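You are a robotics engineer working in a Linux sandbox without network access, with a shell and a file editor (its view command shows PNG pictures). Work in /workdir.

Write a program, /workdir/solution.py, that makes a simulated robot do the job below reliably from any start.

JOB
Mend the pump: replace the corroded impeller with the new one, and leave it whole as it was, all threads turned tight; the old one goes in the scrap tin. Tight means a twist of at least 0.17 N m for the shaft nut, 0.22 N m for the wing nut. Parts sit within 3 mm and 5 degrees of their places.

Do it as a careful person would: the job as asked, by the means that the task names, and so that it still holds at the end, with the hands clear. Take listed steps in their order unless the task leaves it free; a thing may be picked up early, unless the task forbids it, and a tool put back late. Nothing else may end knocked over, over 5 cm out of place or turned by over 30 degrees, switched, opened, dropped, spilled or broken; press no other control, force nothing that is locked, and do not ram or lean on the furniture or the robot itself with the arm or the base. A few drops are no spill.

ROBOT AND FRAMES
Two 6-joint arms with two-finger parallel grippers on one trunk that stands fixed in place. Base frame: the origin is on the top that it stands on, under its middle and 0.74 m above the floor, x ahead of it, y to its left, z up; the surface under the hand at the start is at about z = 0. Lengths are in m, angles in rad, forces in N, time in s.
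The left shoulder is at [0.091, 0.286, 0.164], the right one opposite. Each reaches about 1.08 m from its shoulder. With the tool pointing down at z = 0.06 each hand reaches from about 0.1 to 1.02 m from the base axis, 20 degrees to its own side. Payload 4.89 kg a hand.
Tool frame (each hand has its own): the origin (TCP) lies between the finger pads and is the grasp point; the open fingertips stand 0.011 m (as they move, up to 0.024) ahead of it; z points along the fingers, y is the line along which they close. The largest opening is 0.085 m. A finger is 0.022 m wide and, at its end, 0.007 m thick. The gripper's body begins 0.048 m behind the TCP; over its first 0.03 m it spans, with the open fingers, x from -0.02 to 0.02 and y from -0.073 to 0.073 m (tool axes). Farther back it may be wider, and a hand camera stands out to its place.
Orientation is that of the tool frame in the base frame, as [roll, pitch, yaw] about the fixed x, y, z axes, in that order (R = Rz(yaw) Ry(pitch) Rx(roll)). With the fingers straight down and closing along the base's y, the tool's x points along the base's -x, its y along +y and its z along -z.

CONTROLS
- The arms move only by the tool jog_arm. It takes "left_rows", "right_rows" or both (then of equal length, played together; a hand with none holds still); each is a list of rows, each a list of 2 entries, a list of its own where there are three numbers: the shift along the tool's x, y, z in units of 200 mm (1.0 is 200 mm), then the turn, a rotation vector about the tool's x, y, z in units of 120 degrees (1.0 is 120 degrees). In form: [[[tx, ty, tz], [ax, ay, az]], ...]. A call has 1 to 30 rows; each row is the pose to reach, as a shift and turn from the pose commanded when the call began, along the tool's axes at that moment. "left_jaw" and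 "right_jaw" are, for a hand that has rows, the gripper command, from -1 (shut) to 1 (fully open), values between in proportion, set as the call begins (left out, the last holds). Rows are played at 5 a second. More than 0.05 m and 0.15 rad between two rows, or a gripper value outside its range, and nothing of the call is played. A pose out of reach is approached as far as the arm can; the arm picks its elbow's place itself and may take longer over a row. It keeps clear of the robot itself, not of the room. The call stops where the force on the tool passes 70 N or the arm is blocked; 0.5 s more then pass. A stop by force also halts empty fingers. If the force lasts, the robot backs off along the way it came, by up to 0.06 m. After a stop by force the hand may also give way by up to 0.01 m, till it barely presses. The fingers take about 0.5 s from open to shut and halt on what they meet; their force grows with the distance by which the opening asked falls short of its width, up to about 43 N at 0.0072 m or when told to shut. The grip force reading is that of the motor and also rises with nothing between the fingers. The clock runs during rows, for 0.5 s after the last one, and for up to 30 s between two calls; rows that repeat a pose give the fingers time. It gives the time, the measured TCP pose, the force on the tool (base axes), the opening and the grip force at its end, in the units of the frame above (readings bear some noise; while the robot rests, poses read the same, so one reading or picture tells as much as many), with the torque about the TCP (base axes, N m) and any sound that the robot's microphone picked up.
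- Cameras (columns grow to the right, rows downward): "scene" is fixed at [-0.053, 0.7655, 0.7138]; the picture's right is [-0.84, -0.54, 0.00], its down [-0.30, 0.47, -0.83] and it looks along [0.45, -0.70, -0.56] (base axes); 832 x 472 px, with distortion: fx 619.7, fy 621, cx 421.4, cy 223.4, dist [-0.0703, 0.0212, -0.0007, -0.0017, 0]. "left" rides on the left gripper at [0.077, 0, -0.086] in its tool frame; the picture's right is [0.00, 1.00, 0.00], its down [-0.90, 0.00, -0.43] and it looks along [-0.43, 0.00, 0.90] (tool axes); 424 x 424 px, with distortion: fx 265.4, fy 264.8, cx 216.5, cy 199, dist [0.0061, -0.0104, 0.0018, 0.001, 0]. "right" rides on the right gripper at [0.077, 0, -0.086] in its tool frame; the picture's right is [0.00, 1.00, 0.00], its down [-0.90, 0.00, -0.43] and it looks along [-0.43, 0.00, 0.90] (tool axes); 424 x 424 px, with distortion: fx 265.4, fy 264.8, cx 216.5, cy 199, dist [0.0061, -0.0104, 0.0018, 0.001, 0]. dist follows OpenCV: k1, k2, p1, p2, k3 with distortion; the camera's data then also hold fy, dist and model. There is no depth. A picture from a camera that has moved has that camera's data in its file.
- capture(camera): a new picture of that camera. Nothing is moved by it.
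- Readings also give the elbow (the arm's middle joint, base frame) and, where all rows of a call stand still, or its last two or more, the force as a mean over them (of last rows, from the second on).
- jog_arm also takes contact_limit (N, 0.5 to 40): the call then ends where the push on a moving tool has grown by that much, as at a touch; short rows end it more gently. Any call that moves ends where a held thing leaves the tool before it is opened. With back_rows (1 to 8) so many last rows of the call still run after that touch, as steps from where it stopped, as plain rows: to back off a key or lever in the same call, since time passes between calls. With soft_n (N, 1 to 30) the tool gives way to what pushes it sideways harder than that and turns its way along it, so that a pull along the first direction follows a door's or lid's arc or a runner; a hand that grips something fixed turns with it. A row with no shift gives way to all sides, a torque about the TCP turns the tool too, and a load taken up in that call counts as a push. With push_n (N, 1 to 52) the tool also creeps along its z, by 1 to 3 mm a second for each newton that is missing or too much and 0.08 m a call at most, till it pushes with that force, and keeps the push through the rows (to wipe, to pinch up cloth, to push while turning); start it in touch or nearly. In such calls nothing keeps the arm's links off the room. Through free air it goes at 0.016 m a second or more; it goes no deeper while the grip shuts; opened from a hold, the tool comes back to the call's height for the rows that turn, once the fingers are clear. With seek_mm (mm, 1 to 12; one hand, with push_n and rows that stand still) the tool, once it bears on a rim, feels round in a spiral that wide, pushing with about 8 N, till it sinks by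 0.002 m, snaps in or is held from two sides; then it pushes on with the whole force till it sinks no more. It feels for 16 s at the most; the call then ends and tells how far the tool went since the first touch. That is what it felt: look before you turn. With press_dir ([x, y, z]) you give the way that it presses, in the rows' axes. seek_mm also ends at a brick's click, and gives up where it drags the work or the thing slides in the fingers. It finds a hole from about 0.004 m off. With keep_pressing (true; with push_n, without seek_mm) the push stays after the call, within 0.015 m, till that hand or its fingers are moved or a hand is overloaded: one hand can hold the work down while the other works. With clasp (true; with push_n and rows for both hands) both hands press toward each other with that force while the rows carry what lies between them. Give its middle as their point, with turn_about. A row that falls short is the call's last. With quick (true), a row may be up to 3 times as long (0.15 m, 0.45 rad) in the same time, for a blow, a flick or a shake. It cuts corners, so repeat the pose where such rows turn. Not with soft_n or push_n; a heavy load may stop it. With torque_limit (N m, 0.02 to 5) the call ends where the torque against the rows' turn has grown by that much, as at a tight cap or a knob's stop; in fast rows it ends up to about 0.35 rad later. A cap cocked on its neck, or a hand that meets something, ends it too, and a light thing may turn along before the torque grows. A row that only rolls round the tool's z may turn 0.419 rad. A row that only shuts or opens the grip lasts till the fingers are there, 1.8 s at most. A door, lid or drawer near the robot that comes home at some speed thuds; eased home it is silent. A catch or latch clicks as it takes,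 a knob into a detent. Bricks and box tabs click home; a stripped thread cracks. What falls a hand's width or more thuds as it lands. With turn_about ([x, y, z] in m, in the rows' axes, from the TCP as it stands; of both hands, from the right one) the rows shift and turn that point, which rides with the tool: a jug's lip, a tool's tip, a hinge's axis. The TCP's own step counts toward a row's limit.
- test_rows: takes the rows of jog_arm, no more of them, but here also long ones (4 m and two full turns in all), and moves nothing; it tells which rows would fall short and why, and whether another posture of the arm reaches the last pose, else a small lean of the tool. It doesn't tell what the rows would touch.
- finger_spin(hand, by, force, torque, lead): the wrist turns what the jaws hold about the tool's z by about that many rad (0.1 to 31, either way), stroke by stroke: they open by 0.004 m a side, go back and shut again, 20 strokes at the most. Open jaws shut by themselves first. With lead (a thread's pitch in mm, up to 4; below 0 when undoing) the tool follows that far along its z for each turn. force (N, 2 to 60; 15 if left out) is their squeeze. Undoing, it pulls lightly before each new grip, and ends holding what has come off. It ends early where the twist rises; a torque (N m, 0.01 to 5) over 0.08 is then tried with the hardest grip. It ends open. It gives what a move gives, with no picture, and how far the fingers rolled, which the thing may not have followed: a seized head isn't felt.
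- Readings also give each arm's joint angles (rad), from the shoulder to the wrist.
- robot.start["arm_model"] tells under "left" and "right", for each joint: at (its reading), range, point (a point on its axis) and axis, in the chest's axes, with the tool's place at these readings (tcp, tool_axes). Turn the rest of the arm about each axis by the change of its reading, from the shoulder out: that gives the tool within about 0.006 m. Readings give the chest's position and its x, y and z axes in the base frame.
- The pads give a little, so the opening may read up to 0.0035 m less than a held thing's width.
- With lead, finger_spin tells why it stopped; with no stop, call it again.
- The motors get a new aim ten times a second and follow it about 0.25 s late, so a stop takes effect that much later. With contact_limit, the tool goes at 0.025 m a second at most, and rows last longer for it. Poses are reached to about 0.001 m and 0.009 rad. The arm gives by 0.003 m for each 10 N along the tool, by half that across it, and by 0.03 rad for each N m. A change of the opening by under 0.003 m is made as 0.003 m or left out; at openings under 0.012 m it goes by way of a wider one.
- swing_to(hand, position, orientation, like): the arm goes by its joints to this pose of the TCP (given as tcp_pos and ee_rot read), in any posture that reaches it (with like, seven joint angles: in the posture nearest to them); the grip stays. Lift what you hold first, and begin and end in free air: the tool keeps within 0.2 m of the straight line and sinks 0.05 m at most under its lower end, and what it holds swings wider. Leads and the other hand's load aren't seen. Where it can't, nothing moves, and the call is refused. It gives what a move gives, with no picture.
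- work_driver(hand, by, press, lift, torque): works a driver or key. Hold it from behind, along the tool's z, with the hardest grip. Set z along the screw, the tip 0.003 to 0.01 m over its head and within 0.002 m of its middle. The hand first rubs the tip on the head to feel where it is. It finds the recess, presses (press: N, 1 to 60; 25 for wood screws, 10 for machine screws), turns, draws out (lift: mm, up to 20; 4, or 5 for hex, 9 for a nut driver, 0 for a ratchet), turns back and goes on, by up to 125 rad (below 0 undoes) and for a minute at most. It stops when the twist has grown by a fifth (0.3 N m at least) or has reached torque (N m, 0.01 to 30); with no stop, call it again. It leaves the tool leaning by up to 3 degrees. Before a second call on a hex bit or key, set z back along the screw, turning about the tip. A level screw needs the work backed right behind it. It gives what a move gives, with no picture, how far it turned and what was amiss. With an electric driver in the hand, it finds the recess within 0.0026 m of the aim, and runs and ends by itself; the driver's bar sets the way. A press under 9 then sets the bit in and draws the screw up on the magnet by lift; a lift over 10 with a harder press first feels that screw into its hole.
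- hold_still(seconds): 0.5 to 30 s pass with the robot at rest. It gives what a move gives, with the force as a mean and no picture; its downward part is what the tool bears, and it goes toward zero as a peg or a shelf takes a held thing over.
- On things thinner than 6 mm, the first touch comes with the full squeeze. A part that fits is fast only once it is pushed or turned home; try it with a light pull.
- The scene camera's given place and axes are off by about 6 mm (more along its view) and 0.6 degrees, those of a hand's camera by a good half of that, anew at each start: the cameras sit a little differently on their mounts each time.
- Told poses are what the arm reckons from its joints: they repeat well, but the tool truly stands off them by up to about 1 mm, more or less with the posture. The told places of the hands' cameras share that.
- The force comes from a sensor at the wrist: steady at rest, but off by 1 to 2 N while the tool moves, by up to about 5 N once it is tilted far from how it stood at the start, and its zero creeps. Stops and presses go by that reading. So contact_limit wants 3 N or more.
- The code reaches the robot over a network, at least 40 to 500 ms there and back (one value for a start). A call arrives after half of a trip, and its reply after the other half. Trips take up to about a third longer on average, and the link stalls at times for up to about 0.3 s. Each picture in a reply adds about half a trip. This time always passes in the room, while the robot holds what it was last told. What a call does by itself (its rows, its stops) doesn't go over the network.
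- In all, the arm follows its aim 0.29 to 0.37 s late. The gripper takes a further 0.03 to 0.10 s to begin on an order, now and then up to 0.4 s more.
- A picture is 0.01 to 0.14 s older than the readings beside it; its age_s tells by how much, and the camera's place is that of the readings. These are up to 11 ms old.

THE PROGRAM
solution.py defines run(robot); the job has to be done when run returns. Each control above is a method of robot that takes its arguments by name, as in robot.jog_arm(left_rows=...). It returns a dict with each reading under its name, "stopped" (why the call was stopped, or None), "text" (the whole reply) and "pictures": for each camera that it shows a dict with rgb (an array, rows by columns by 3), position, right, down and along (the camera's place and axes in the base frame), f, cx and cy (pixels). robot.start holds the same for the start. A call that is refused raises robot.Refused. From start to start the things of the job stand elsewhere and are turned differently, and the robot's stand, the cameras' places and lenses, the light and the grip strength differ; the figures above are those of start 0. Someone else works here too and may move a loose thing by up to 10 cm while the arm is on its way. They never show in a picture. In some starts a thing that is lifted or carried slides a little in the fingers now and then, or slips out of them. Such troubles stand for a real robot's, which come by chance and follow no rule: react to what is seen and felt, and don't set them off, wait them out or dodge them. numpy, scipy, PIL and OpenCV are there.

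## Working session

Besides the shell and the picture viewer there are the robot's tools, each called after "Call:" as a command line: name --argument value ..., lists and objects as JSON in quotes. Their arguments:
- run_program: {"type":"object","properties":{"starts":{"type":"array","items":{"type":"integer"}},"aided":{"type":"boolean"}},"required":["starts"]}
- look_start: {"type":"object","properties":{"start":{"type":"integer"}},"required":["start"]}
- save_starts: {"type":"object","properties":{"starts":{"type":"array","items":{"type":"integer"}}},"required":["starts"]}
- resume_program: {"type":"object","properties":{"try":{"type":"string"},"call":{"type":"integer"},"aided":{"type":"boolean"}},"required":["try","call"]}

Start 0 reads:
t: 0.0
left_tcp_pos: [0.5642, 0.3996, 0.4113]
left_ee_rot: [-3.141, 0.0, 3.141]
left_ft_force: [0.0, 0.0, 0.0]
left_wrist_torque: [0.0, 0.0, 0.0]
left_gripper_width: 0.0851
left_grip_force: 0.0
left_joint angles: [-0.229, 0.0, 0.0, 1.407, 1.407, 1.571, -0.229]
left_elbow: [0.0611, 0.4129, 0.589]
right_tcp_pos: [0.4702, -0.0631, 0.3941]
right_ee_rot: [3.142, -0.001, -3.141]
right_ft_force: [0.0, 0.0, 0.0]
right_wrist_torque: [0.0, 0.0, 0.0]
right_gripper_width: 0.0851
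right_grip_force: 0.0
right_joint angles: [0.466, 0.091, 0.0, 1.356, 1.445, 1.571, 0.466]
right_elbow: [0.0909, -0.3969, 0.5869]
chest position: [-0.0, 0.0, 0.164]
chest axes: [[1.0, 0.0, 0.0], [0.0, 1.0, 0.0], [0.0, 0.0, 1.0]]
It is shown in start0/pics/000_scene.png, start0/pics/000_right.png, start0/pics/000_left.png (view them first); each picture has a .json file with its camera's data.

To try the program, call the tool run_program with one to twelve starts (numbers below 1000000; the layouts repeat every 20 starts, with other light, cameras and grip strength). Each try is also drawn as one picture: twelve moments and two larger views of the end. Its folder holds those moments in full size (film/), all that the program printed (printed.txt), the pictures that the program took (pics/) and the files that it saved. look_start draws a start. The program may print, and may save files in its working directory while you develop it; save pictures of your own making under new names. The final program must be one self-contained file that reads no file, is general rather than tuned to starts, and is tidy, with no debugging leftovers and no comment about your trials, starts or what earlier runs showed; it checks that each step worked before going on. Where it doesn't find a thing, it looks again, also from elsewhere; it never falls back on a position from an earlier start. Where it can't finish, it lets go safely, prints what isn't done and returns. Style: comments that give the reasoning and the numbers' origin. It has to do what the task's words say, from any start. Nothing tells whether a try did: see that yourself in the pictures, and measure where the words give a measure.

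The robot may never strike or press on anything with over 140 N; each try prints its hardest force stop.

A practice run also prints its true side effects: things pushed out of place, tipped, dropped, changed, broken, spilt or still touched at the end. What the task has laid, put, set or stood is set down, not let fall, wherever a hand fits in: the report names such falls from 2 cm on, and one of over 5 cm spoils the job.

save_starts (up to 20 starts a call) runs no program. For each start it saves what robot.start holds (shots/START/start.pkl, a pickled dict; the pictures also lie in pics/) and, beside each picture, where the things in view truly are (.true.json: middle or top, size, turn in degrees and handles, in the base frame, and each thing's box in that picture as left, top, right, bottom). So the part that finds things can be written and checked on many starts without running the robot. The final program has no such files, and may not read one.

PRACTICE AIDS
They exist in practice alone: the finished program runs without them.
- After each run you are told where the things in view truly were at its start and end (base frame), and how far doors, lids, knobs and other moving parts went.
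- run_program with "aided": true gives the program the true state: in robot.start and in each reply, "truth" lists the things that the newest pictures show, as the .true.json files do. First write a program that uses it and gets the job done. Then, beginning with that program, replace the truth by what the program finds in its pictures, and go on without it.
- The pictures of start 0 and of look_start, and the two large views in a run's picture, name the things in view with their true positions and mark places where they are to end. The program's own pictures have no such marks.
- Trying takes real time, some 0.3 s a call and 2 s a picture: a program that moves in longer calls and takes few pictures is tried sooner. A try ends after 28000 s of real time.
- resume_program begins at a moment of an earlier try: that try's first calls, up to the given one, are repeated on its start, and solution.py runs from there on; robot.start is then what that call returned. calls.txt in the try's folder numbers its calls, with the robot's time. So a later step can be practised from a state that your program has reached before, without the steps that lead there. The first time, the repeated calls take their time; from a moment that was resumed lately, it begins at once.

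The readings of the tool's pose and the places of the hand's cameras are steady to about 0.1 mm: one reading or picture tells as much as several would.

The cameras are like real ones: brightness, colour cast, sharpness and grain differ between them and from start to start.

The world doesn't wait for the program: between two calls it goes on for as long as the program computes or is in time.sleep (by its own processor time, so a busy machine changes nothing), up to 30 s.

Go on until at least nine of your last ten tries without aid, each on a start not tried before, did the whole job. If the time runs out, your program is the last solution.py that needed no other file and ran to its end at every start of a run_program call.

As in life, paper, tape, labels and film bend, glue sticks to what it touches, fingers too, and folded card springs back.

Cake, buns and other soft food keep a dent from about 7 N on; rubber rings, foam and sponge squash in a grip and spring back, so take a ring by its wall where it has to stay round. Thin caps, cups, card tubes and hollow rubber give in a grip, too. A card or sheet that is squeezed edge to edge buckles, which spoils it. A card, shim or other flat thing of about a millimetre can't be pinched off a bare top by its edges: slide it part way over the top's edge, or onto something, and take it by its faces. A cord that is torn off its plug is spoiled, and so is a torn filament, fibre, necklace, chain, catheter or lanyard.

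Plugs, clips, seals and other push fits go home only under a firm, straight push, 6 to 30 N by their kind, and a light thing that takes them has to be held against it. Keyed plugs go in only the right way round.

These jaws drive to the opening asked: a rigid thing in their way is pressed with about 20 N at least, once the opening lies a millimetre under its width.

```bash
cd /workdir; ls -laR . | head -60; cat start0/pics/*.json; nproc; free -g; python3 -c "import cv2, scipy, numpy; print(cv2.__version__, scipy.__version__, numpy.__version__)"
```

```text
.:
total 16
drwxr-xr-x  4 agent agent 4096 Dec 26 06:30 .
drwxr-xr-x 22 root  root  4096 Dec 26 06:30 ..
drwxr-xr-x  2 agent agent 4096 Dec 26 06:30 pics
drwxr-xr-x  3 agent agent 4096 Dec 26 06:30 start0

./pics:
total 8
drwxr-xr-x 2 agent agent 4096 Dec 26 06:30 .
drwxr-xr-x 4 agent agent 4096 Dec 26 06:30 ..

./start0:
total 12
drwxr-xr-x 3 agent agent 4096 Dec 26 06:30 .
drwxr-xr-x 4 agent agent 4096 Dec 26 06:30 ..
drwxr-xr-x 2 agent agent 4096 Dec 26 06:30 pics

./start0/pics:
total 1032
drwxr-xr-x 2 agent agent   4096 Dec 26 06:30 .
drwxr-xr-x 3 agent agent   4096 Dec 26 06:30 ..
-rw-r--r-- 1 agent agent    274 Jan  1  1970 000_left.json
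-rw-r--r-- 1 agent agent 232563 Jan  1  1970 000_left.png
-rw-r--r-- 1 agent agent    268 Jan  1  1970 000_right.json
-rw-r--r-- 1 agent agent 256649 Jan  1  1970 000_right.png
-rw-r--r-- 1 agent agent    278 Jan  1  1970 000_scene.json
-rw-r--r-- 1 agent agent 541055 Jan  1  1970 000_scene.png
{"position": [0.4881, 0.4001, 0.4976], "right": [-0.0004, 1.0, -0.0009], "down": [0.9025, 0.0007, 0.4306], "along": [0.4306, -0.0007, -0.9025], "f": 265.4, "cx": 216.5, "cy": 199.0, "fy": 264.8, "dist": [0.0061, -0.0104, 0.0018, 0.001, 0], "model": "radial", "age_s": 0.043}{"position": [0.394, -0.0637, 0.48], "right": [-0.0006, 1.0, -0.001], "down": [0.903, 0.001, 0.4296], "along": [0.4296, -0.0007, -0.903], "f": 265.4, "cx": 216.5, "cy": 199.0, "fy": 264.8, "dist": [0.0061, -0.0104, 0.0018, 0.001, 0], "model": "radial", "age_s": 0.034}{"position": [-0.053, 0.7655, 0.7138], "right": [-0.839, -0.5441, 0.0], "down": [-0.3027, 0.4668, -0.8309], "along": [0.4521, -0.6972, -0.5564], "f": 619.7, "cx": 421.4, "cy": 223.4, "fy": 621.0, "dist": [-0.0703, 0.0212, -0.0007, -0.0017, 0], "model": "radial", "age_s": 0.071}2
               total        used        free      shared  buff/cache   available
Mem:               3           0           3           0           0           3
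Swap:              0           0           0
4.12.0 1.16.1 2.3.5
```

View /workdir/start0/pics/000_scene.png

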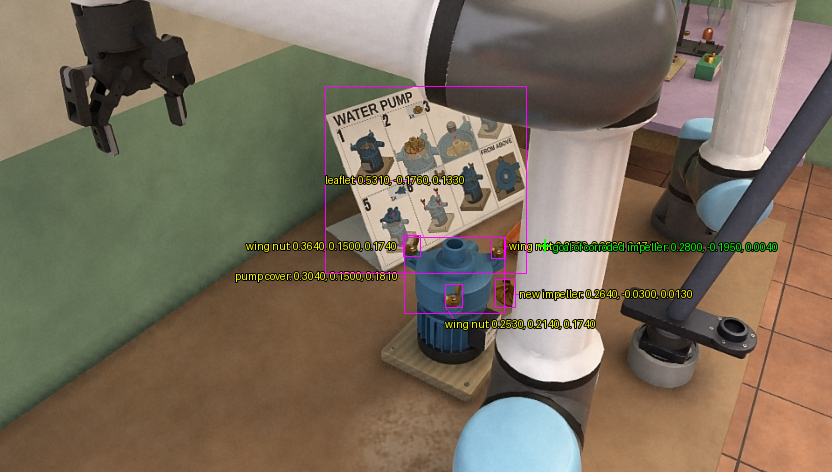

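View /workdir/start0/pics/000_right.png

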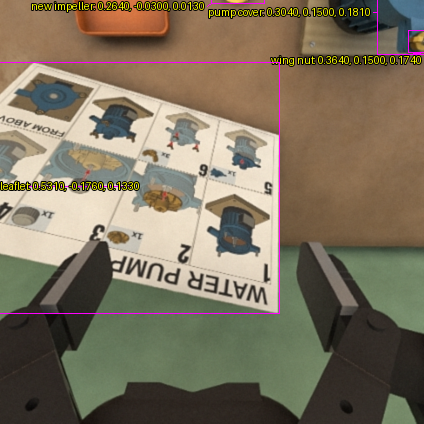

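View /workdir/start0/pics/000_left.png

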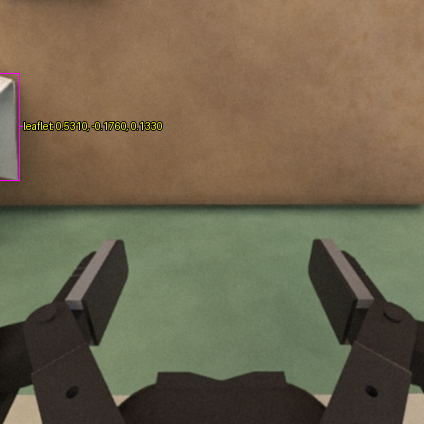

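Call:
save_starts --starts '[0,1,2,3,4,5,6,7,8,9,10,11,12,13,14,15,16,17,18,19]'

```text
shots/0: start.pkl, pics/000_scene.true.json, pics/000_right.true.json, pics/000_left.true.json
shots/1: start.pkl, pics/000_scene.true.json, pics/000_right.true.json, pics/000_left.true.json
shots/2: start.pkl, pics/000_scene.true.json, pics/000_right.true.json, pics/000_left.true.json
shots/3: start.pkl, pics/000_scene.true.json, pics/000_right.true.json, pics/000_left.true.json
shots/4: start.pkl, pics/000_scene.true.json, pics/000_right.true.json, pics/000_left.true.json
shots/5: start.pkl, pics/000_scene.true.json, pics/000_right.true.json, pics/000_left.true.json
shots/6: start.pkl, pics/000_scene.true.json, pics/000_right.true.json, pics/000_left.true.json
shots/7: start.pkl, pics/000_scene.true.json, pics/000_right.true.json, pics/000_left.true.json
shots/8: start.pkl, pics/000_scene.true.json, pics/000_right.true.json, pics/000_left.true.json
shots/9: start.pkl, pics/000_scene.true.json, pics/000_right.true.json, pics/000_left.true.json
shots/10: start.pkl, pics/000_scene.true.json, pics/000_right.true.json, pics/000_left.true.json
shots/11: start.pkl, pics/000_scene.true.json, pics/000_right.true.json, pics/000_left.true.json
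shots/12: start.pkl, pics/000_scene.true.json, pics/000_right.true.json, pics/000_left.true.json
shots/13: start.pkl, pics/000_scene.true.json, pics/000_right.true.json, pics/000_left.true.json
shots/14: start.pkl, pics/000_scene.true.json, pics/000_right.true.json, pics/000_left.true.json
shots/15: start.pkl, pics/000_scene.true.json, pics/000_right.true.json, pics/000_left.true.json
shots/16: start.pkl, pics/000_scene.true.json, pics/000_right.true.json, pics/000_left.true.json
shots/17: start.pkl, pics/000_scene.true.json, pics/000_right.true.json, pics/000_left.true.json
shots/18: start.pkl, pics/000_scene.true.json, pics/000_right.true.json, pics/000_left.true.json
shots/19: start.pkl, pics/000_scene.true.json, pics/000_right.true.json, pics/000_left.true.json
```

```bash
cd /workdir; ls shots/0/pics; cat shots/0/pics/*.true.json; python3 -c "
import pickle
s=pickle.load(open('shots/0/start.pkl','rb'))
for k,v in s.items():
    if k!='pictures': print(k,repr(v))
for c,p in s['pictures'].items(): print(c,{k:(v if k!='rgb' else v.shape) for k,v in p.items()})
"
```

```text
000_left.json
000_left.png
000_left.true.json
000_right.json
000_right.png
000_right.true.json
000_scene.json
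000_scene.png
000_scene.true.json
{"time_s": 0.0, "things": [{"name": "new impeller", "centre": [0.264, -0.03, 0.013], "size": [0.076, 0.076, 0.026], "yaw": 110.0, "tilt": 0, "foot_top_z": [0.0, 0.026]}, {"name": "pump cover", "centre": [0.304, 0.15, 0.181], "size": [0.15, 0.141, 0.052], "yaw": -90.0, "tilt": 0, "foot_top_z": [0.155, 0.207]}, {"name": "wing nut", "centre": [0.364, 0.15, 0.174], "size": [0.036, 0.018, 0.022], "yaw": -90.0, "tilt": 0, "foot_top_z": [0.163, 0.185]}, {"name": "wing nut", "centre": [0.253, 0.214, 0.174], "size": [0.036, 0.018, 0.022], "yaw": -90.0, "tilt": 0, "foot_top_z": [0.163, 0.185]}, {"name": "wing nut", "centre": [0.253, 0.086, 0.174], "size": [0.036, 0.018, 0.022], "yaw": -90.0, "tilt": 0, "foot_top_z": [0.163, 0.185]}, {"name": "scrap tin", "top": [0.28, -0.195, 0.004], "size": [0.118, 0.118], "yaw": -90.0}, {"name": "leaflet", "centre": [0.531, -0.176, 0.133], "size": [0.42, 0.193, 0.265], "yaw": -106.0, "tilt": 0, "foot_top_z": [0.0, 0.265], "box": [-12, 73, 19, 180]}]}{"time_s": 0.0, "things": [{"name": "new impeller", "centre": [0.264, -0.03, 0.013], "size": [0.076, 0.076, 0.026], "yaw": 110.0, "tilt": 0, "foot_top_z": [0.0, 0.026], "box": [211, -29, 264, 3]}, {"name": "pump cover", "centre": [0.304, 0.15, 0.181], "size": [0.15, 0.141, 0.052], "yaw": -90.0, "tilt": 0, "foot_top_z": [0.155, 0.207], "box": [377, -28, 445, 54]}, {"name": "wing nut", "centre": [0.364, 0.15, 0.174], "size": [0.036, 0.018, 0.022], "yaw": -90.0, "tilt": 0, "foot_top_z": [0.163, 0.185], "box": [408, 30, 445, 52]}, {"name": "wing nut", "centre": [0.253, 0.214, 0.174], "size": [0.036, 0.018, 0.022], "yaw": -90.0, "tilt": 0, "foot_top_z": [0.163, 0.185]}, {"name": "wing nut", "centre": [0.253, 0.086, 0.174], "size": [0.036, 0.018, 0.022], "yaw": -90.0, "tilt":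 0, "foot_top_z": [0.163, 0.185]}, {"name": "scrap tin", "top": [0.28, -0.195, 0.004], "size": [0.118, 0.118], "yaw": -90.0}, {"name": "leaflet", "centre": [0.531, -0.176, 0.133], "size": [0.42, 0.193, 0.265], "yaw": -106.0, "tilt": 0, "foot_top_z": [0.0, 0.265], "box": [-12, 62, 279, 313]}]}{"time_s": 0.0, "things": [{"name": "new impeller", "centre": [0.264, -0.03, 0.013], "size": [0.076, 0.076, 0.026], "yaw": 110.0, "tilt": 0, "foot_top_z": [0.0, 0.026], "box": [495, 279, 515, 307]}, {"name": "pump cover", "centre": [0.304, 0.15, 0.181], "size": [0.15, 0.141, 0.052], "yaw": -90.0, "tilt": 0, "foot_top_z": [0.155, 0.207], "box": [404, 237, 504, 313]}, {"name": "wing nut", "centre": [0.364, 0.15, 0.174], "size": [0.036, 0.018, 0.022], "yaw": -90.0, "tilt": 0, "foot_top_z": [0.163, 0.185], "box": [403, 235, 420, 256]}, {"name": "wing nut", "centre": [0.253, 0.214, 0.174], "size": [0.036, 0.018, 0.022], "yaw": -90.0, "tilt": 0, "foot_top_z": [0.163, 0.185], "box": [445, 284, 462, 307]}, {"name": "wing nut", "centre": [0.253, 0.086, 0.174], "size": [0.036, 0.018, 0.022], "yaw": -90.0, "tilt": 0, "foot_top_z": [0.163, 0.185], "box": [491, 237, 505, 258]}, {"name": "scrap tin", "top": [0.28, -0.195, 0.004], "size": [0.118, 0.118], "yaw": -90.0}, {"name": "leaflet", "centre": [0.531, -0.176, 0.133], "size": [0.42, 0.193, 0.265], "yaw": -106.0, "tilt": 0, "foot_top_z": [0.0, 0.265], "box": [325, 86, 526, 273]}]}stopped None
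text 't: 0.0\nleft_tcp_pos: [0.5642, 0.3996, 0.4113]\nleft_ee_rot: [-3.141, 0.0, 3.141]\nleft_ft_force: [0.0, 0.0, 0.0]\nleft_wrist_torque: [0.0, 0.0, 0.0]\nleft_gripper_width: 0.0851\nleft_grip_force: 0.0\nleft_joint angles: [-0.229, 0.0, 0.0, 1.407, 1.407, 1.571, -0.229]\nleft_elbow: [0.0611, 0.4129, 0.589]\nright_tcp_pos: [0.4702, -0.0631, 0.3941]\nright_ee_rot: [3.142, -0.001, -3.141]\nright_ft_force: [0.0, 0.0, 0.0]\nright_wrist_torque: [0.0, 0.0, 0.0]\nright_gripper_width: 0.0851\nright_grip_force: 0.0\nright_joint angles: [0.466, 0.091, 0.0, 1.356, 1.445, 1.571, 0.466]\nright_elbow: [0.0909, -0.3969, 0.5869]\nchest position: [-0.0, 0.0, 0.164]\nchest axes: [[1.0, 0.0, 0.0], [0.0, 1.0, 0.0], [0.0, 0.0, 1.0]]'
t 0.0
left_tcp_pos [0.5642, 0.3996, 0.4113]
left_ee_rot [-3.141, 0.0, 3.141]
left_ft_force [0.0, 0.0, 0.0]
left_wrist_torque [0.0, 0.0, 0.0]
left_gripper_width 0.0851
left_grip_force 0.0
left_joint angles [-0.229, 0.0, 0.0, 1.407, 1.407, 1.571, -0.229]
left_elbow [0.0611, 0.4129, 0.589]
right_tcp_pos [0.4702, -0.0631, 0.3941]
right_ee_rot [3.142, -0.001, -3.141]
right_ft_force [0.0, 0.0, 0.0]
right_wrist_torque [0.0, 0.0, 0.0]
right_gripper_width 0.0851
right_grip_force 0.0
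right_joint angles [0.466, 0.091, 0.0, 1.356, 1.445, 1.571, 0.466]
right_elbow [0.0909, -0.3969, 0.5869]
chest position [-0.0, 0.0, 0.164]
chest axes [[1.0, 0.0, 0.0], [0.0, 1.0, 0.0], [0.0, 0.0, 1.0]]
arm_model {'left': {'at': [-0.22811, -0.0007, 0.0, 1.40639, 1.40586, 1.57062, -0.22811], 'range': [[-2.96706, 2.96706], [-1.65806, 1.95477], [0.0, 0.0], [0.03491, 2.86234], [-1.15192, 4.76475], [-2.96706, 2.96706], [-3.05433, 3.05433]], 'point': [[0.06, 0.42, 0.0], [0.0912, 0.2856, 0.0], [0.0912, 0.2856, 0.0], [0.0613, 0.4131, 0.425], [0.4379, 0.5006, 0.4894], [0.4667, 0.3769, 0.4894], [0.5641, 0.3995, 0.3895]], 'axis': [[0.0, 0.0, -1.0], [-0.2262, 0.9741, 0.0], [0.0, 0.0, 0.0], [-0.2262, 0.9741, 0.0], [0.2262, -0.9741, 0.0], [0.9741, 0.2262, 0.0002], [-0.0002, 0.0001, 1.0]], 'slides': [False, False, False, False, False, False, False], 'tcp': [0.5641, 0.3995, 0.2474], 'tool_axes': [[-1.0, 0.0, -0.0002], [0.0, 1.0, -0.0001], [0.0002, -0.0001, -1.0]]}, 'right': {'at': [0.46635, 0.09006, 0.0, 1.3556, 1.44443, 1.5701, 0.46583], 'range': [[-2.96706, 2.96706], [-1.65806, 1.95477], [0.0, 0.0], [0.03491, 2.86234], [-1.15192, 4.76475], [-2.96706, 2.96706], [-3.05433, 3.05433]], 'point': [[0.06, -0.42, 0.0], [-0.0021, -0.2967, 0.0], [-0.0021, -0.2967, 0.0], [0.091, -0.3966, 0.4233], [0.4384, -0.2217, 0.4723], [0.3813, -0.1082, 0.4723], [0.4704, -0.0633, 0.3722]], 'axis': [[0.0, 0.0, 1.0], [-0.4497, 0.8932, 0.0], [0.0, 0.0, 0.0], [-0.4497, 0.8932, 0.0], [0.4497, -0.8932, 0.0], [-0.8932, -0.4497, 0.001], [-0.0012, 0.0001, -1.0]], 'slides': [False, False, False, False, False, False, False], 'tcp': [0.4703, -0.0632, 0.2301], 'tool_axes': [[-1.0, -0.0006, 0.0012], [-0.0006, 1.0, 0.0001], [-0.0012, 0.0001, -1.0]]}}
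scene {'position': array([-0.053 ,  0.7655,  0.7138]), 'right': array([-0.839 , -0.5441,  0.    ]), 'down': array([-0.3027,  0.4668, -0.8309]), 'along': array([ 0.4521, -0.6972, -0.5564]), 'f': 619.7, 'cx': 421.4, 'cy': 223.4, 'fy': 621.0, 'dist': array([-0.0703,  0.0212, -0.0007, -0.0017,  0.    ]), 'model': 'radial', 'age_s': 0.071, 'rgb': (472, 832, 3)}
right {'position': array([ 0.394 , -0.0637,  0.48  ]), 'right': array([-6.e-04,  1.e+00, -1.e-03]), 'down': array([0.903 , 0.001 , 0.4296]), 'along': array([ 4.296e-01, -7.000e-04, -9.030e-01]), 'f': 265.4, 'cx': 216.5, 'cy': 199.0, 'fy': 264.8, 'dist': array([ 0.0061, -0.0104,  0.0018,  0.001 ,  0.    ]), 'model': 'radial', 'age_s': 0.034, 'rgb': (424, 424, 3)}
left {'position': array([0.4881, 0.4001, 0.4976]), 'right': array([-4.e-04,  1.e+00, -9.e-04]), 'down': array([9.025e-01, 7.000e-04, 4.306e-01]), 'along': array([ 4.306e-01, -7.000e-04, -9.025e-01]), 'f': 265.4, 'cx': 216.5, 'cy': 199.0, 'fy': 264.8, 'dist': array([ 0.0061, -0.0104,  0.0018,  0.001 ,  0.    ]), 'model': 'radial', 'age_s': 0.043, 'rgb': (424, 424, 3)}
```

```bash
cd /workdir; mkdir -p tmp; python3 -c "
from PIL import Image, ImageDraw
for part in range(2):
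    W=Image.new('RGB',(624*3,354*4))
    for j in range(10):
        i=part*10+j
        im=Image.open(f'shots/{i}/pics/000_scene.png').resize((624,354))
        ImageDraw.Draw(im).text((5,5),str(i),fill=(255,255,0))
        W.paste(im,((j%3)*624,(j//3)*354))
    W.save(f'tmp/scenes{part}.png')
"
```

```text
(no output)
```

View /workdir/tmp/scenes0.png

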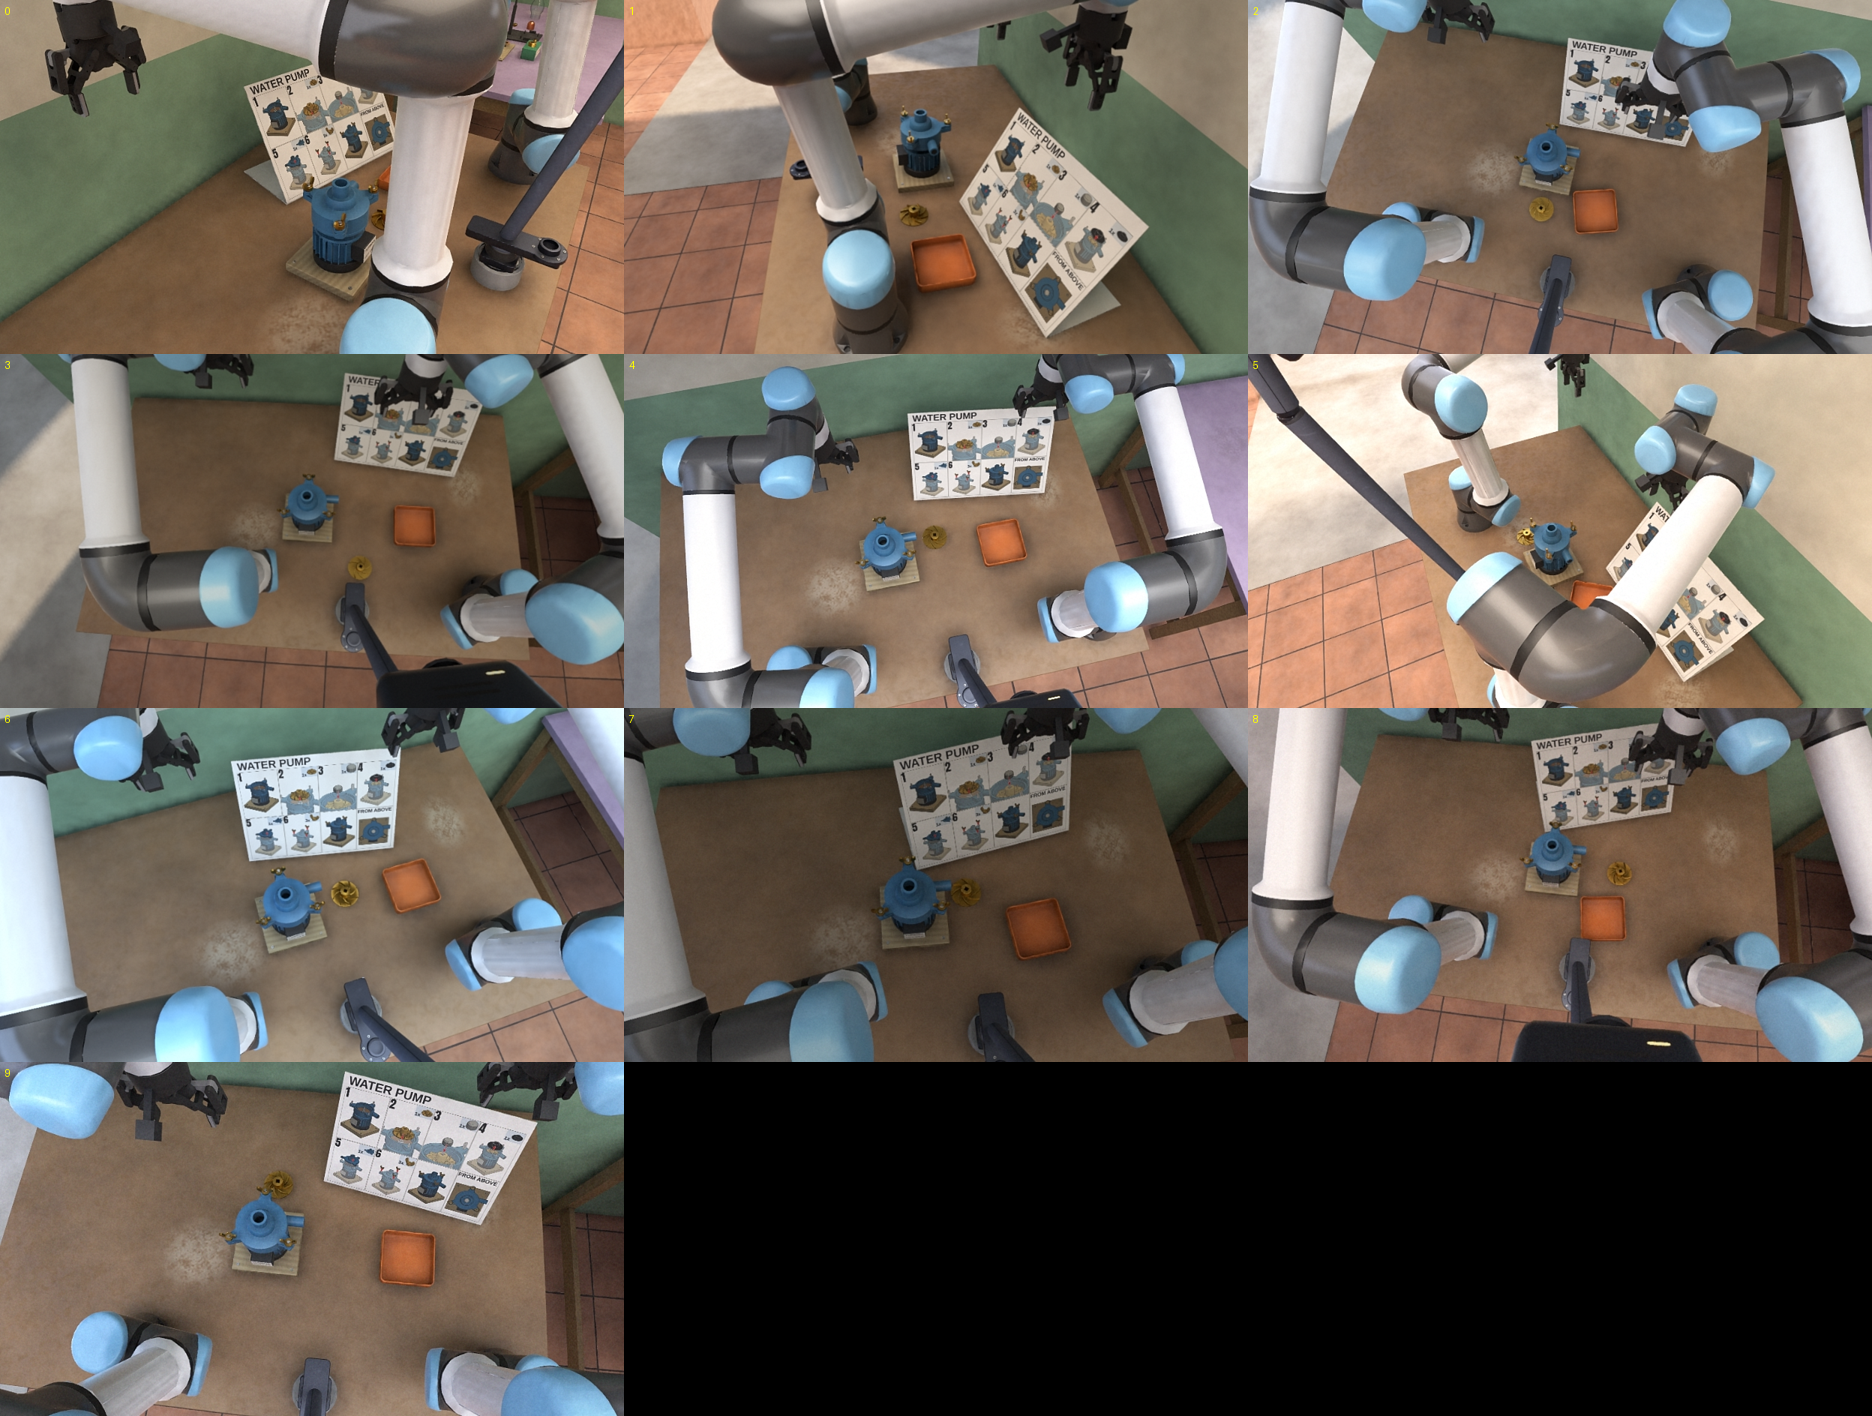

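```bash
cd /workdir; python3 -c "
import json,pickle
for i in range(20):
    t=json.load(open(f'shots/{i}/pics/000_scene.true.json'))['things']
    s=pickle.load(open(f'shots/{i}/start.pkl','rb'))
    print(i,'L',s['left_tcp_pos'],'R',s['right_tcp_pos'],'cam',s['pictures']['scene']['position'], s['chest position'])
    print('   ',' | '.join('%s %s %s y%d'%(x['name'][:8],x.get('centre',x.get('top')),x['size'] if x['name']!='wing nut' and x['name']!='leaflet' else '',x['yaw']) for x in t))
"
```

```text
0 L [0.5642, 0.3996, 0.4113] R [0.4702, -0.0631, 0.3941] cam [-0.053   0.7655  0.7138] [-0.0, 0.0, 0.164]
    new impe [0.264, -0.03, 0.013] [0.076, 0.076, 0.026] y110 | pump cov [0.304, 0.15, 0.181] [0.15, 0.141, 0.052] y-90 | wing nut [0.364, 0.15, 0.174]  y-90 | wing nut [0.253, 0.214, 0.174]  y-90 | wing nut [0.253, 0.086, 0.174]  y-90 | scrap ti [0.28, -0.195, 0.004] [0.118, 0.118] y-90 | leaflet [0.531, -0.176, 0.133]  y-106
1 L [0.4566, 0.1298, 0.3885] R [0.4886, -0.2756, 0.4143] cam [ 0.1084 -0.838   0.7394] [-0.0001, 0.0001, 0.1639]
    new impe [0.191, -0.122, 0.013] [0.076, 0.076, 0.026] y19 | pump cov [0.254, 0.05, 0.181] [0.15, 0.141, 0.052] y-90 | wing nut [0.314, 0.05, 0.174]  y-90 | wing nut [0.203, 0.114, 0.174]  y-90 | wing nut [0.203, -0.014, 0.174]  y-90 | scrap ti [0.23, -0.295, 0.004] [0.118, 0.118] y-90 | leaflet [0.452, -0.285, 0.133]  y-79
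2 L [0.476, 0.2974, 0.4603] R [0.3697, -0.1182, 0.4626] cam [ 0.0447 -0.0163  1.1204] [-0.0001, -0.0001, 0.1641]
    new impe [0.203, 0.095, 0.013] [0.076, 0.076, 0.026] y154 | diffuser [0.34, 0.1, 0.162] [0.094, 0.094, 0.027] y-90 | pump cov [0.354, 0.1, 0.181] [0.15, 0.141, 0.052] y-90 | shaft nu [0.34, 0.1, 0.165] [0.025, 0.025, 0.016] y-90 | wing nut [0.414, 0.1, 0.174]  y-90 | wing nut [0.303, 0.164, 0.174]  y-90 | wing nut [0.303, 0.036, 0.174]  y-90 | scrap ti [0.227, -0.069, 0.004] [0.118, 0.118] y-75 | leaflet [0.59, -0.11, 0.133]  y-89
3 L [0.447, 0.3387, 0.4695] R [0.3836, -0.0623, 0.4775] cam [-0.08    0.0947  1.12  ] [0.0002, 0.0001, 0.1639]
    new impe [0.137, -0.023, 0.013] [0.076, 0.076, 0.026] y155 | diffuser [0.29, 0.15, 0.162] [0.094, 0.094, 0.027] y-90 | pump cov [0.304, 0.15, 0.181] [0.15, 0.141, 0.052] y-90 | shaft nu [0.29, 0.15, 0.165] [0.025, 0.025, 0.016] y-90 | wing nut [0.364, 0.15, 0.174]  y-90 | wing nut [0.253, 0.214, 0.174]  y-90 | wing nut [0.253, 0.086, 0.174]  y-90 | scrap ti [0.28, -0.195, 0.004] [0.118, 0.118] y-90 | leaflet [0.586, -0.143, 0.133]  y-95
4 L [0.4173, 0.2263, 0.4903] R [0.5133, -0.2822, 0.4338] cam [-0.0705  0.0923  1.3798] [-0.0001, -0.0001, 0.1641]
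    new impe [0.392, 0.001, 0.013] [0.076, 0.076, 0.026] y-99 | diffuser [0.34, 0.15, 0.162] [0.094, 0.094, 0.027] y-90 | pump cov [0.354, 0.15, 0.181] [0.15, 0.141, 0.052] y-90 | shaft nu [0.34, 0.15, 0.165] [0.025, 0.025, 0.016] y-90 | wing nut [0.414, 0.15, 0.174]  y-90 | wing nut [0.303, 0.214, 0.174]  y-90 | wing nut [0.303, 0.086, 0.174]  y-90 | scrap ti [0.33, -0.195, 0.004] [0.118, 0.118] y-90 | leaflet [0.592, -0.18, 0.133]  y-97
5 L [0.4955, 0.502, 0.3951] R [0.4678, -0.081, 0.3927] cam [ 0.0091 -0.4973  0.9988] [0.0001, 0.0, 0.164]
    new impe [0.203, 0.252, 0.013] [0.076, 0.076, 0.026] y-41 | pump cov [0.254, 0.1, 0.181] [0.15, 0.141, 0.052] y-90 | wing nut [0.314, 0.1, 0.174]  y-90 | wing nut [0.203, 0.164, 0.174]  y-90 | wing nut [0.203, 0.036, 0.174]  y-90 | scrap ti [0.289, -0.088, 0.004] [0.118, 0.118] y-35 | leaflet [0.504, -0.194, 0.133]  y-87 | scrap ti [0.289, -0.088, 0.015] [0.13, 0.13, 0.03] y-35
6 L [0.4963, 0.262, 0.4337] R [0.4236, -0.2137, 0.4474] cam [-0.0111  0.1231  1.0562] [0.0, -0.0001, 0.1641]
    new impe [0.316, -0.064, 0.013] [0.076, 0.076, 0.026] y142 | diffuser [0.29, 0.1, 0.162] [0.094, 0.094, 0.027] y-90 | pump cov [0.304, 0.1, 0.181] [0.15, 0.141, 0.052] y-90 | shaft nu [0.29, 0.1, 0.165] [0.025, 0.025, 0.016] y-90 | wing nut [0.364, 0.1, 0.174]  y-90 | wing nut [0.253, 0.164, 0.174]  y-90 | wing nut [0.253, 0.036, 0.174]  y-90 | scrap ti [0.28, -0.245, 0.004] [0.118, 0.118] y-90 | leaflet [0.544, -0.056, 0.133]  y-101
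7 L [0.437, 0.3528, 0.4538] R [0.4613, -0.1128, 0.396] cam [-0.0648  0.1133  1.0794] [0.0002, 0.0, 0.164]
    new impe [0.34, 0.016, 0.013] [0.076, 0.076, 0.026] y142 | diffuser [0.29, 0.15, 0.162] [0.094, 0.094, 0.027] y-90 | pump cov [0.304, 0.15, 0.181] [0.15, 0.141, 0.052] y-90 | shaft nu [0.29, 0.15, 0.165] [0.025, 0.025, 0.016] y-90 | wing nut [0.364, 0.15, 0.174]  y-90 | wing nut [0.253, 0.214, 0.174]  y-90 | wing nut [0.253, 0.086, 0.174]  y-90 | scrap ti [0.225, -0.144, 0.004] [0.118, 0.118] y-83 | leaflet [0.545, -0.054, 0.133]  y-79
8 L [0.3982, 0.2582, 0.4863] R [0.3696, -0.1202, 0.4612] cam [-0.071   0.0273  1.0839] [0.0, -0.0001, 0.1639]
    new impe [0.301, -0.103, 0.013] [0.076, 0.076, 0.026] y-66 | diffuser [0.29, 0.1, 0.162] [0.094, 0.094, 0.027] y-90 | pump cov [0.304, 0.1, 0.181] [0.15, 0.141, 0.052] y-90 | shaft nu [0.29, 0.1, 0.165] [0.025, 0.025, 0.016] y-90 | wing nut [0.364, 0.1, 0.174]  y-90 | wing nut [0.253, 0.164, 0.174]  y-90 | wing nut [0.253, 0.036, 0.174]  y-90 | scrap ti [0.151, -0.061, 0.004] [0.118, 0.118] y97 | leaflet [0.565, -0.03, 0.133]  y-74
9 L [0.4093, 0.2405, 0.4688] R [0.5134, -0.2821, 0.4338] cam [ 0.0836 -0.0068  1.0511] [0.0002, -0.0002, 0.164]
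    new impe [0.498, 0.146, 0.013] [0.076, 0.076, 0.026] y-88 | diffuser [0.34, 0.15, 0.162] [0.094, 0.094, 0.027] y-90 | pump cov [0.354, 0.15, 0.181] [0.15, 0.141, 0.052] y-90 | shaft nu [0.34, 0.15, 0.165] [0.025, 0.025, 0.016] y-90 | wing nut [0.414, 0.15, 0.174]  y-90 | wing nut [0.303, 0.214, 0.174]  y-90 | wing nut [0.303, 0.086, 0.174]  y-90 | scrap ti [0.33, -0.195, 0.004] [0.118, 0.118] y-90 | leaflet [0.573, -0.195, 0.133]  y-101
10 L [0.4005, 0.3931, 0.4757] R [0.5563, -0.0718, 0.3834] cam [-0.0094  0.1442  1.0794] [-0.0002, 0.0001, 0.1638]
    new impe [0.358, 0.048, 0.013] [0.076, 0.076, 0.026] y129 | diffuser [0.24, 0.15, 0.162] [0.094, 0.094, 0.027] y-90 | pump cov [0.254, 0.15, 0.181] [0.15, 0.141, 0.052] y-90 | shaft nu [0.24, 0.15, 0.165] [0.025, 0.025, 0.016] y-90 | wing nut [0.314, 0.15, 0.174]  y-90 | wing nut [0.203, 0.214, 0.174]  y-90 | wing nut [0.203, 0.086, 0.174]  y-90 | scrap ti [0.212, -0.011, 0.004] [0.118, 0.118] y-14 | leaflet [0.542, -0.071, 0.133]  y-85
11 L [0.3229, 0.3487, 0.4907] R [0.386, 0.0443, 0.4198] cam [-0.1987  0.1053  1.0601] [-0.0001, -0.0, 0.1639]
    new impe [0.019, 0.112, 0.013] [0.076, 0.076, 0.026] y-23 | diffuser [0.24, 0.2, 0.162] [0.094, 0.094, 0.027] y-90 | pump cov [0.254, 0.2, 0.181] [0.15, 0.141, 0.052] y-90 | shaft nu [0.24, 0.2, 0.165] [0.025, 0.025, 0.016] y-90 | wing nut [0.314, 0.2, 0.174]  y-90 | wing nut [0.203, 0.264, 0.174]  y-90 | wing nut [0.203, 0.136, 0.174]  y-90 | scrap ti [0.226, -0.023, 0.004] [0.118, 0.118] y179 | leaflet [0.475, 0.076, 0.133]  y-93 | scrap ti [0.226, -0.023, 0.015] [0.13, 0.13, 0.03] y179
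12 L [0.3697, 0.2981, 0.4655] R [0.4742, -0.0231, 0.4375] cam [ 0.135  -0.8631  0.4561] [0.0002, 0.0, 0.1639]
    new impe [0.146, -0.009, 0.013] [0.076, 0.076, 0.026] y173 | pump cov [0.204, 0.15, 0.181] [0.15, 0.141, 0.052] y-90 | wing nut [0.264, 0.15, 0.174]  y-90 | wing nut [0.153, 0.214, 0.174]  y-90 | wing nut [0.153, 0.086, 0.174]  y-90 | scrap ti [0.18, -0.195, 0.004] [0.118, 0.118] y-90 | leaflet [0.447, -0.17, 0.133]  y-79
13 L [0.4664, 0.3124, 0.4141] R [0.3857, -0.0469, 0.4863] cam [0.0464 0.181  1.0675] [-0.0001, 0.0001, 0.1639]
    new impe [0.329, -0.003, 0.013] [0.076, 0.076, 0.026] y-165 | diffuser [0.29, 0.15, 0.162] [0.094, 0.094, 0.027] y-90 | pump cov [0.304, 0.15, 0.181] [0.15, 0.141, 0.052] y-90 | shaft nu [0.29, 0.15, 0.165] [0.025, 0.025, 0.016] y-90 | wing nut [0.364, 0.15, 0.174]  y-90 | wing nut [0.253, 0.214, 0.174]  y-90 | wing nut [0.253, 0.086, 0.174]  y-90 | scrap ti [0.202, -0.138, 0.004] [0.118, 0.118] y89 | leaflet [0.538, -0.07, 0.133]  y-99
14 L [0.4485, 0.3359, 0.4637] R [0.3804, -0.0779, 0.4237] cam [-0.1142 -0.7922  0.6189] [-0.0001, 0.0, 0.164]
    new impe [0.395, 0.25, 0.013] [0.076, 0.076, 0.026] y-32 | diffuser [0.34, 0.1, 0.162] [0.094, 0.094, 0.027] y-90 | pump cov [0.354, 0.1, 0.181] [0.15, 0.141, 0.052] y-90 | wing nut [0.414, 0.1, 0.174]  y-90 | wing nut [0.303, 0.164, 0.174]  y-90 | wing nut [0.303, 0.036, 0.174]  y-90 | scrap ti [0.291, -0.165, 0.004] [0.118, 0.118] y-9 | leaflet [0.511, -0.245, 0.133]  y-83 | scrap ti [0.291, -0.165, 0.015] [0.13, 0.13, 0.03] y-9
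15 L [0.44, 0.178, 0.4233] R [0.3677, -0.1247, 0.4746] cam [-0.1422  0.0456  1.0803] [0.0001, -0.0, 0.1642]
    new impe [0.135, -0.048, 0.013] [0.076, 0.076, 0.026] y169 | diffuser [0.29, 0.1, 0.162] [0.094, 0.094, 0.027] y-90 | pump cov [0.304, 0.1, 0.181] [0.15, 0.141, 0.052] y-90 | shaft nu [0.29, 0.1, 0.165] [0.025, 0.025, 0.016] y-90 | wing nut [0.364, 0.1, 0.174]  y-90 | wing nut [0.253, 0.164, 0.174]  y-90 | wing nut [0.253, 0.036, 0.174]  y-90 | scrap ti [0.298, -0.143, 0.004] [0.118, 0.118] y76 | leaflet [0.524, -0.223, 0.133]  y-81
16 L [0.4642, 0.3158, 0.4167] R [0.4631, -0.1045, 0.4005] cam [-0.1937  0.1831  1.3592] [0.0001, -0.0001, 0.1639]
    new impe [0.308, -0.056, 0.013] [0.076, 0.076, 0.026] y-118 | pump cov [0.304, 0.15, 0.181] [0.15, 0.141, 0.052] y-90 | wing nut [0.364, 0.15, 0.174]  y-90 | wing nut [0.253, 0.214, 0.174]  y-90 | wing nut [0.253, 0.086, 0.174]  y-90 | scrap ti [0.28, -0.195, 0.004] [0.118, 0.118] y-90 | leaflet [0.501, 0.023, 0.133]  y-90 | scrap ti [0.28, -0.195, 0.015] [0.13, 0.13, 0.03] y-90
17 L [0.5497, 0.3509, 0.4219] R [0.3841, -0.0595, 0.4867] cam [-0.0182 -0.0321  1.1062] [-0.0, -0.0002, 0.1641]
    new impe [0.207, -0.032, 0.013] [0.076, 0.076, 0.026] y-124 | diffuser [0.29, 0.15, 0.162] [0.094, 0.094, 0.027] y-90 | pump cov [0.304, 0.15, 0.181] [0.15, 0.141, 0.052] y-90 | shaft nu [0.29, 0.15, 0.165] [0.025, 0.025, 0.016] y-90 | wing nut [0.364, 0.15, 0.174]  y-90 | wing nut [0.253, 0.214, 0.174]  y-90 | wing nut [0.253, 0.086, 0.174]  y-90 | scrap ti [0.28, -0.195, 0.004] [0.118, 0.118] y-90 | leaflet [0.56, -0.046, 0.133]  y-82
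18 L [0.3946, 0.2642, 0.4821] R [0.3837, -0.0599, 0.4873] cam [-0.014   0.3008  1.0524] [0.0002, 0.0, 0.1641]
    new impe [0.112, 0.091, 0.013] [0.076, 0.076, 0.026] y161 | diffuser [0.29, 0.15, 0.162] [0.094, 0.094, 0.027] y-90 | pump cov [0.304, 0.15, 0.181] [0.15, 0.141, 0.052] y-90 | shaft nu [0.29, 0.15, 0.165] [0.025, 0.025, 0.016] y-90 | wing nut [0.364, 0.15, 0.174]  y-90 | wing nut [0.253, 0.214, 0.174]  y-90 | wing nut [0.253, 0.086, 0.174]  y-90 | scrap ti [0.28, -0.195, 0.004] [0.118, 0.118] y-90 | leaflet [0.533, 0.03, 0.133]  y-92
19 L [0.3695, 0.2977, 0.4858] R [0.4653, -0.098, 0.3967] cam [-0.0544 -0.8099  0.4285] [-0.0, -0.0001, 0.1638]
    new impe [0.126, -0.012, 0.013] [0.076, 0.076, 0.026] y150 | pump cov [0.204, 0.15, 0.181] [0.15, 0.141, 0.052] y-90 | wing nut [0.264, 0.15, 0.174]  y-90 | wing nut [0.153, 0.086, 0.174]  y-90 | leaflet [0.463, -0.124, 0.133]  y-82
```

```bash
cd /workdir; mkdir -p dev; cat > dev/lib0.py <<'EOF'
import numpy as np, time, pickle, json
from scipy.spatial.transform import Rotation as Rot
from PIL import Image

def down(yaw=0.0):
    # tool pointing down; yaw 0: tool x along base -x, y along +y
    return Rot.from_euler('z', yaw).as_matrix() @ np.diag([-1., 1., -1.])

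class Arm:
    def __init__(s, bot, name):
        s.bot, s.name = bot, name
    @property
    def p(s): return np.array(s.bot.last[s.name + '_tcp_pos'])
    @property
    def R(s): return Rot.from_euler('xyz', s.bot.last[s.name + '_ee_rot']).as_matrix()
    @property
    def F(s): return np.array(s.bot.last[s.name + '_ft_force'])
    @property
    def T(s): return np.array(s.bot.last[s.name + '_wrist_torque'])
    @property
    def w(s): return s.bot.last[s.name + '_gripper_width']
    @property
    def q(s): return np.array(s.bot.last[s.name + '_joint angles'])
    def rows(s, p, R, step=0.04, astep=0.14, hold=0):
        p0, R0 = s.p, s.R
        d = R0.T @ (np.array(p) - p0); rv = Rot.from_matrix(R0.T @ R).as_rotvec()
        n = max(1, int(np.ceil(max(np.linalg.norm(d) / step, np.linalg.norm(rv) / astep))))
        rows = [[(d * k / n / 0.2).tolist(), (rv * k / n / np.radians(120)).tolist()] for k in range(1, n + 1)]
        return rows + [rows[-1]] * hold
    def jog(s, rows, jaw=None, **kw):
        a = {s.name + '_rows': rows}
        if jaw is not None: a[s.name + '_jaw'] = float(np.clip(jaw / 0.085 * 2 - 1, -1, 1))
        return s.bot.call('jog_arm', **a, **kw)
    def move(s, p, R=None, step=0.04, astep=0.14, hold=0, jaw=None, **kw):
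        if R is None: R = s.R
        for _ in range(4):
            rows = s.rows(p, R, step, astep, hold)
            r = s.jog(rows[:30], jaw, **kw)
            if len(rows) <= 30 or r['stopped']: break
        return r
    def grip(s, w, n=3):
        return s.jog([[[0, 0, 0], [0, 0, 0]]] * n, w)
    def show(s, tag=''):
        l = s.bot.last
        print(tag, 't=%.1f' % l['t'], s.name, 'p', s.p, 'rot', l[s.name + '_ee_rot'], 'F', s.F, 'T', s.T, 'w', s.w, 'gf', l[s.name + '_grip_force'], 'q', s.q, 'stopped', l['stopped'])

class Bot:
    def __init__(s, robot):
        s.robot = robot; s.last = dict(robot.start); s.L = Arm(s, 'left'); s.Rr = Arm(s, 'right'); s.n = 0
    def call(s, f, **kw):
        r = getattr(s.robot, f)(**kw)
        s.last.update(r)
        return r
    def snap(s, cam, name):
        r = s.call('capture', camera=cam)
        pic = r['pictures'][cam]
        Image.fromarray(pic['rgb']).save(name + '.png')
        pickle.dump({'pic': pic, 'truth': r.get('truth'), 'state': {k: v for k, v in s.last.items() if k not in ('pictures', 'text', 'truth')}}, open(name + '.pkl', 'wb'))
        return pic

CAM_P = np.array([0.077, 0, -0.086]); CAM_A = np.array([-0.43, 0, 0.903]); CAM_A /= np.linalg.norm(CAM_A)
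def cam_pose(target, dist, yaw, tilt):
    """tool pose so that the camera looks at target from dist; tilt = the view's lean from straight down, toward the yaw direction"""
    R = Rot.from_euler('z', yaw).as_matrix() @ Rot.from_euler('y', -(tilt - np.radians(25.5))).as_matrix() @ np.diag([-1., 1., -1.])
    c = np.array(target) - dist * (R @ CAM_A)
    return c - R @ CAM_P, R
EOF
cat > dev/e1.py <<'EOF'
def run(robot):
    b = Bot(robot); A = b.Rr
    print(robot.start.keys())
    print(robot.start.get('truth'))
    # leaflet at start 0
    c = np.array([0.531, -0.176, 0.133]); yaw = np.radians(-16)
    u = np.array([np.cos(yaw), np.sin(yaw), 0]); v = np.array([-u[1], u[0], 0])
    up = (u * 0.193 + np.array([0, 0, 0.265])); up /= np.linalg.norm(up)
    k = 0
    A.move([0.33, -0.12, 0.39], down(0))
    for (a, h) in [(0.14, 0.06), (0.045, 0.06), (-0.045, 0.06), (-0.14, 0.06), (-0.14, -0.07), (-0.045, -0.07), (0.045, -0.07), (0.14, -0.07)]:
        p, R = cam_pose(c + v * a + up * h, 0.19, yaw, np.radians(45))
        r = A.move(p, R); A.show()
        if k == 0: print(r['text'], r.keys(), r['pictures'].keys())
        b.snap('right', 'leaf%d' % k); k += 1
    A.move([0.33, -0.1, 0.36], down(0))
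    pc = np.array([0.29, 0.15, 0.17])
    for i, (yw, tl, d) in enumerate([(0, 0, 0.22), (np.pi/2, 0, 0.22), (np.pi/2, 0.45, 0.22), (np.pi/2, 0.9, 0.24), (np.pi/2, 1.2, 0.26)]):
        p, R = cam_pose(pc, d, yw, tl)
        r = A.move(p, R); A.show()
        b.snap('right', 'pump%d' % i)
    A.move([0.3, -0.05, 0.33], down(np.pi/2))
    pc = np.array([0.264, -0.03, 0.013])
    for i, (yw, tl, d) in enumerate([(np.pi/4, 0, 0.19), (0, 0.45, 0.18)]):
        p, R = cam_pose(pc, d, yw, tl)
        r = A.move(p, R); A.show()
        b.snap('right', 'imp%d' % i)
    A.move([0.3, -0.05, 0.33], down(0))
EOF
cat dev/lib0.py dev/e1.py > solution.py
```

```text
(no output)
```

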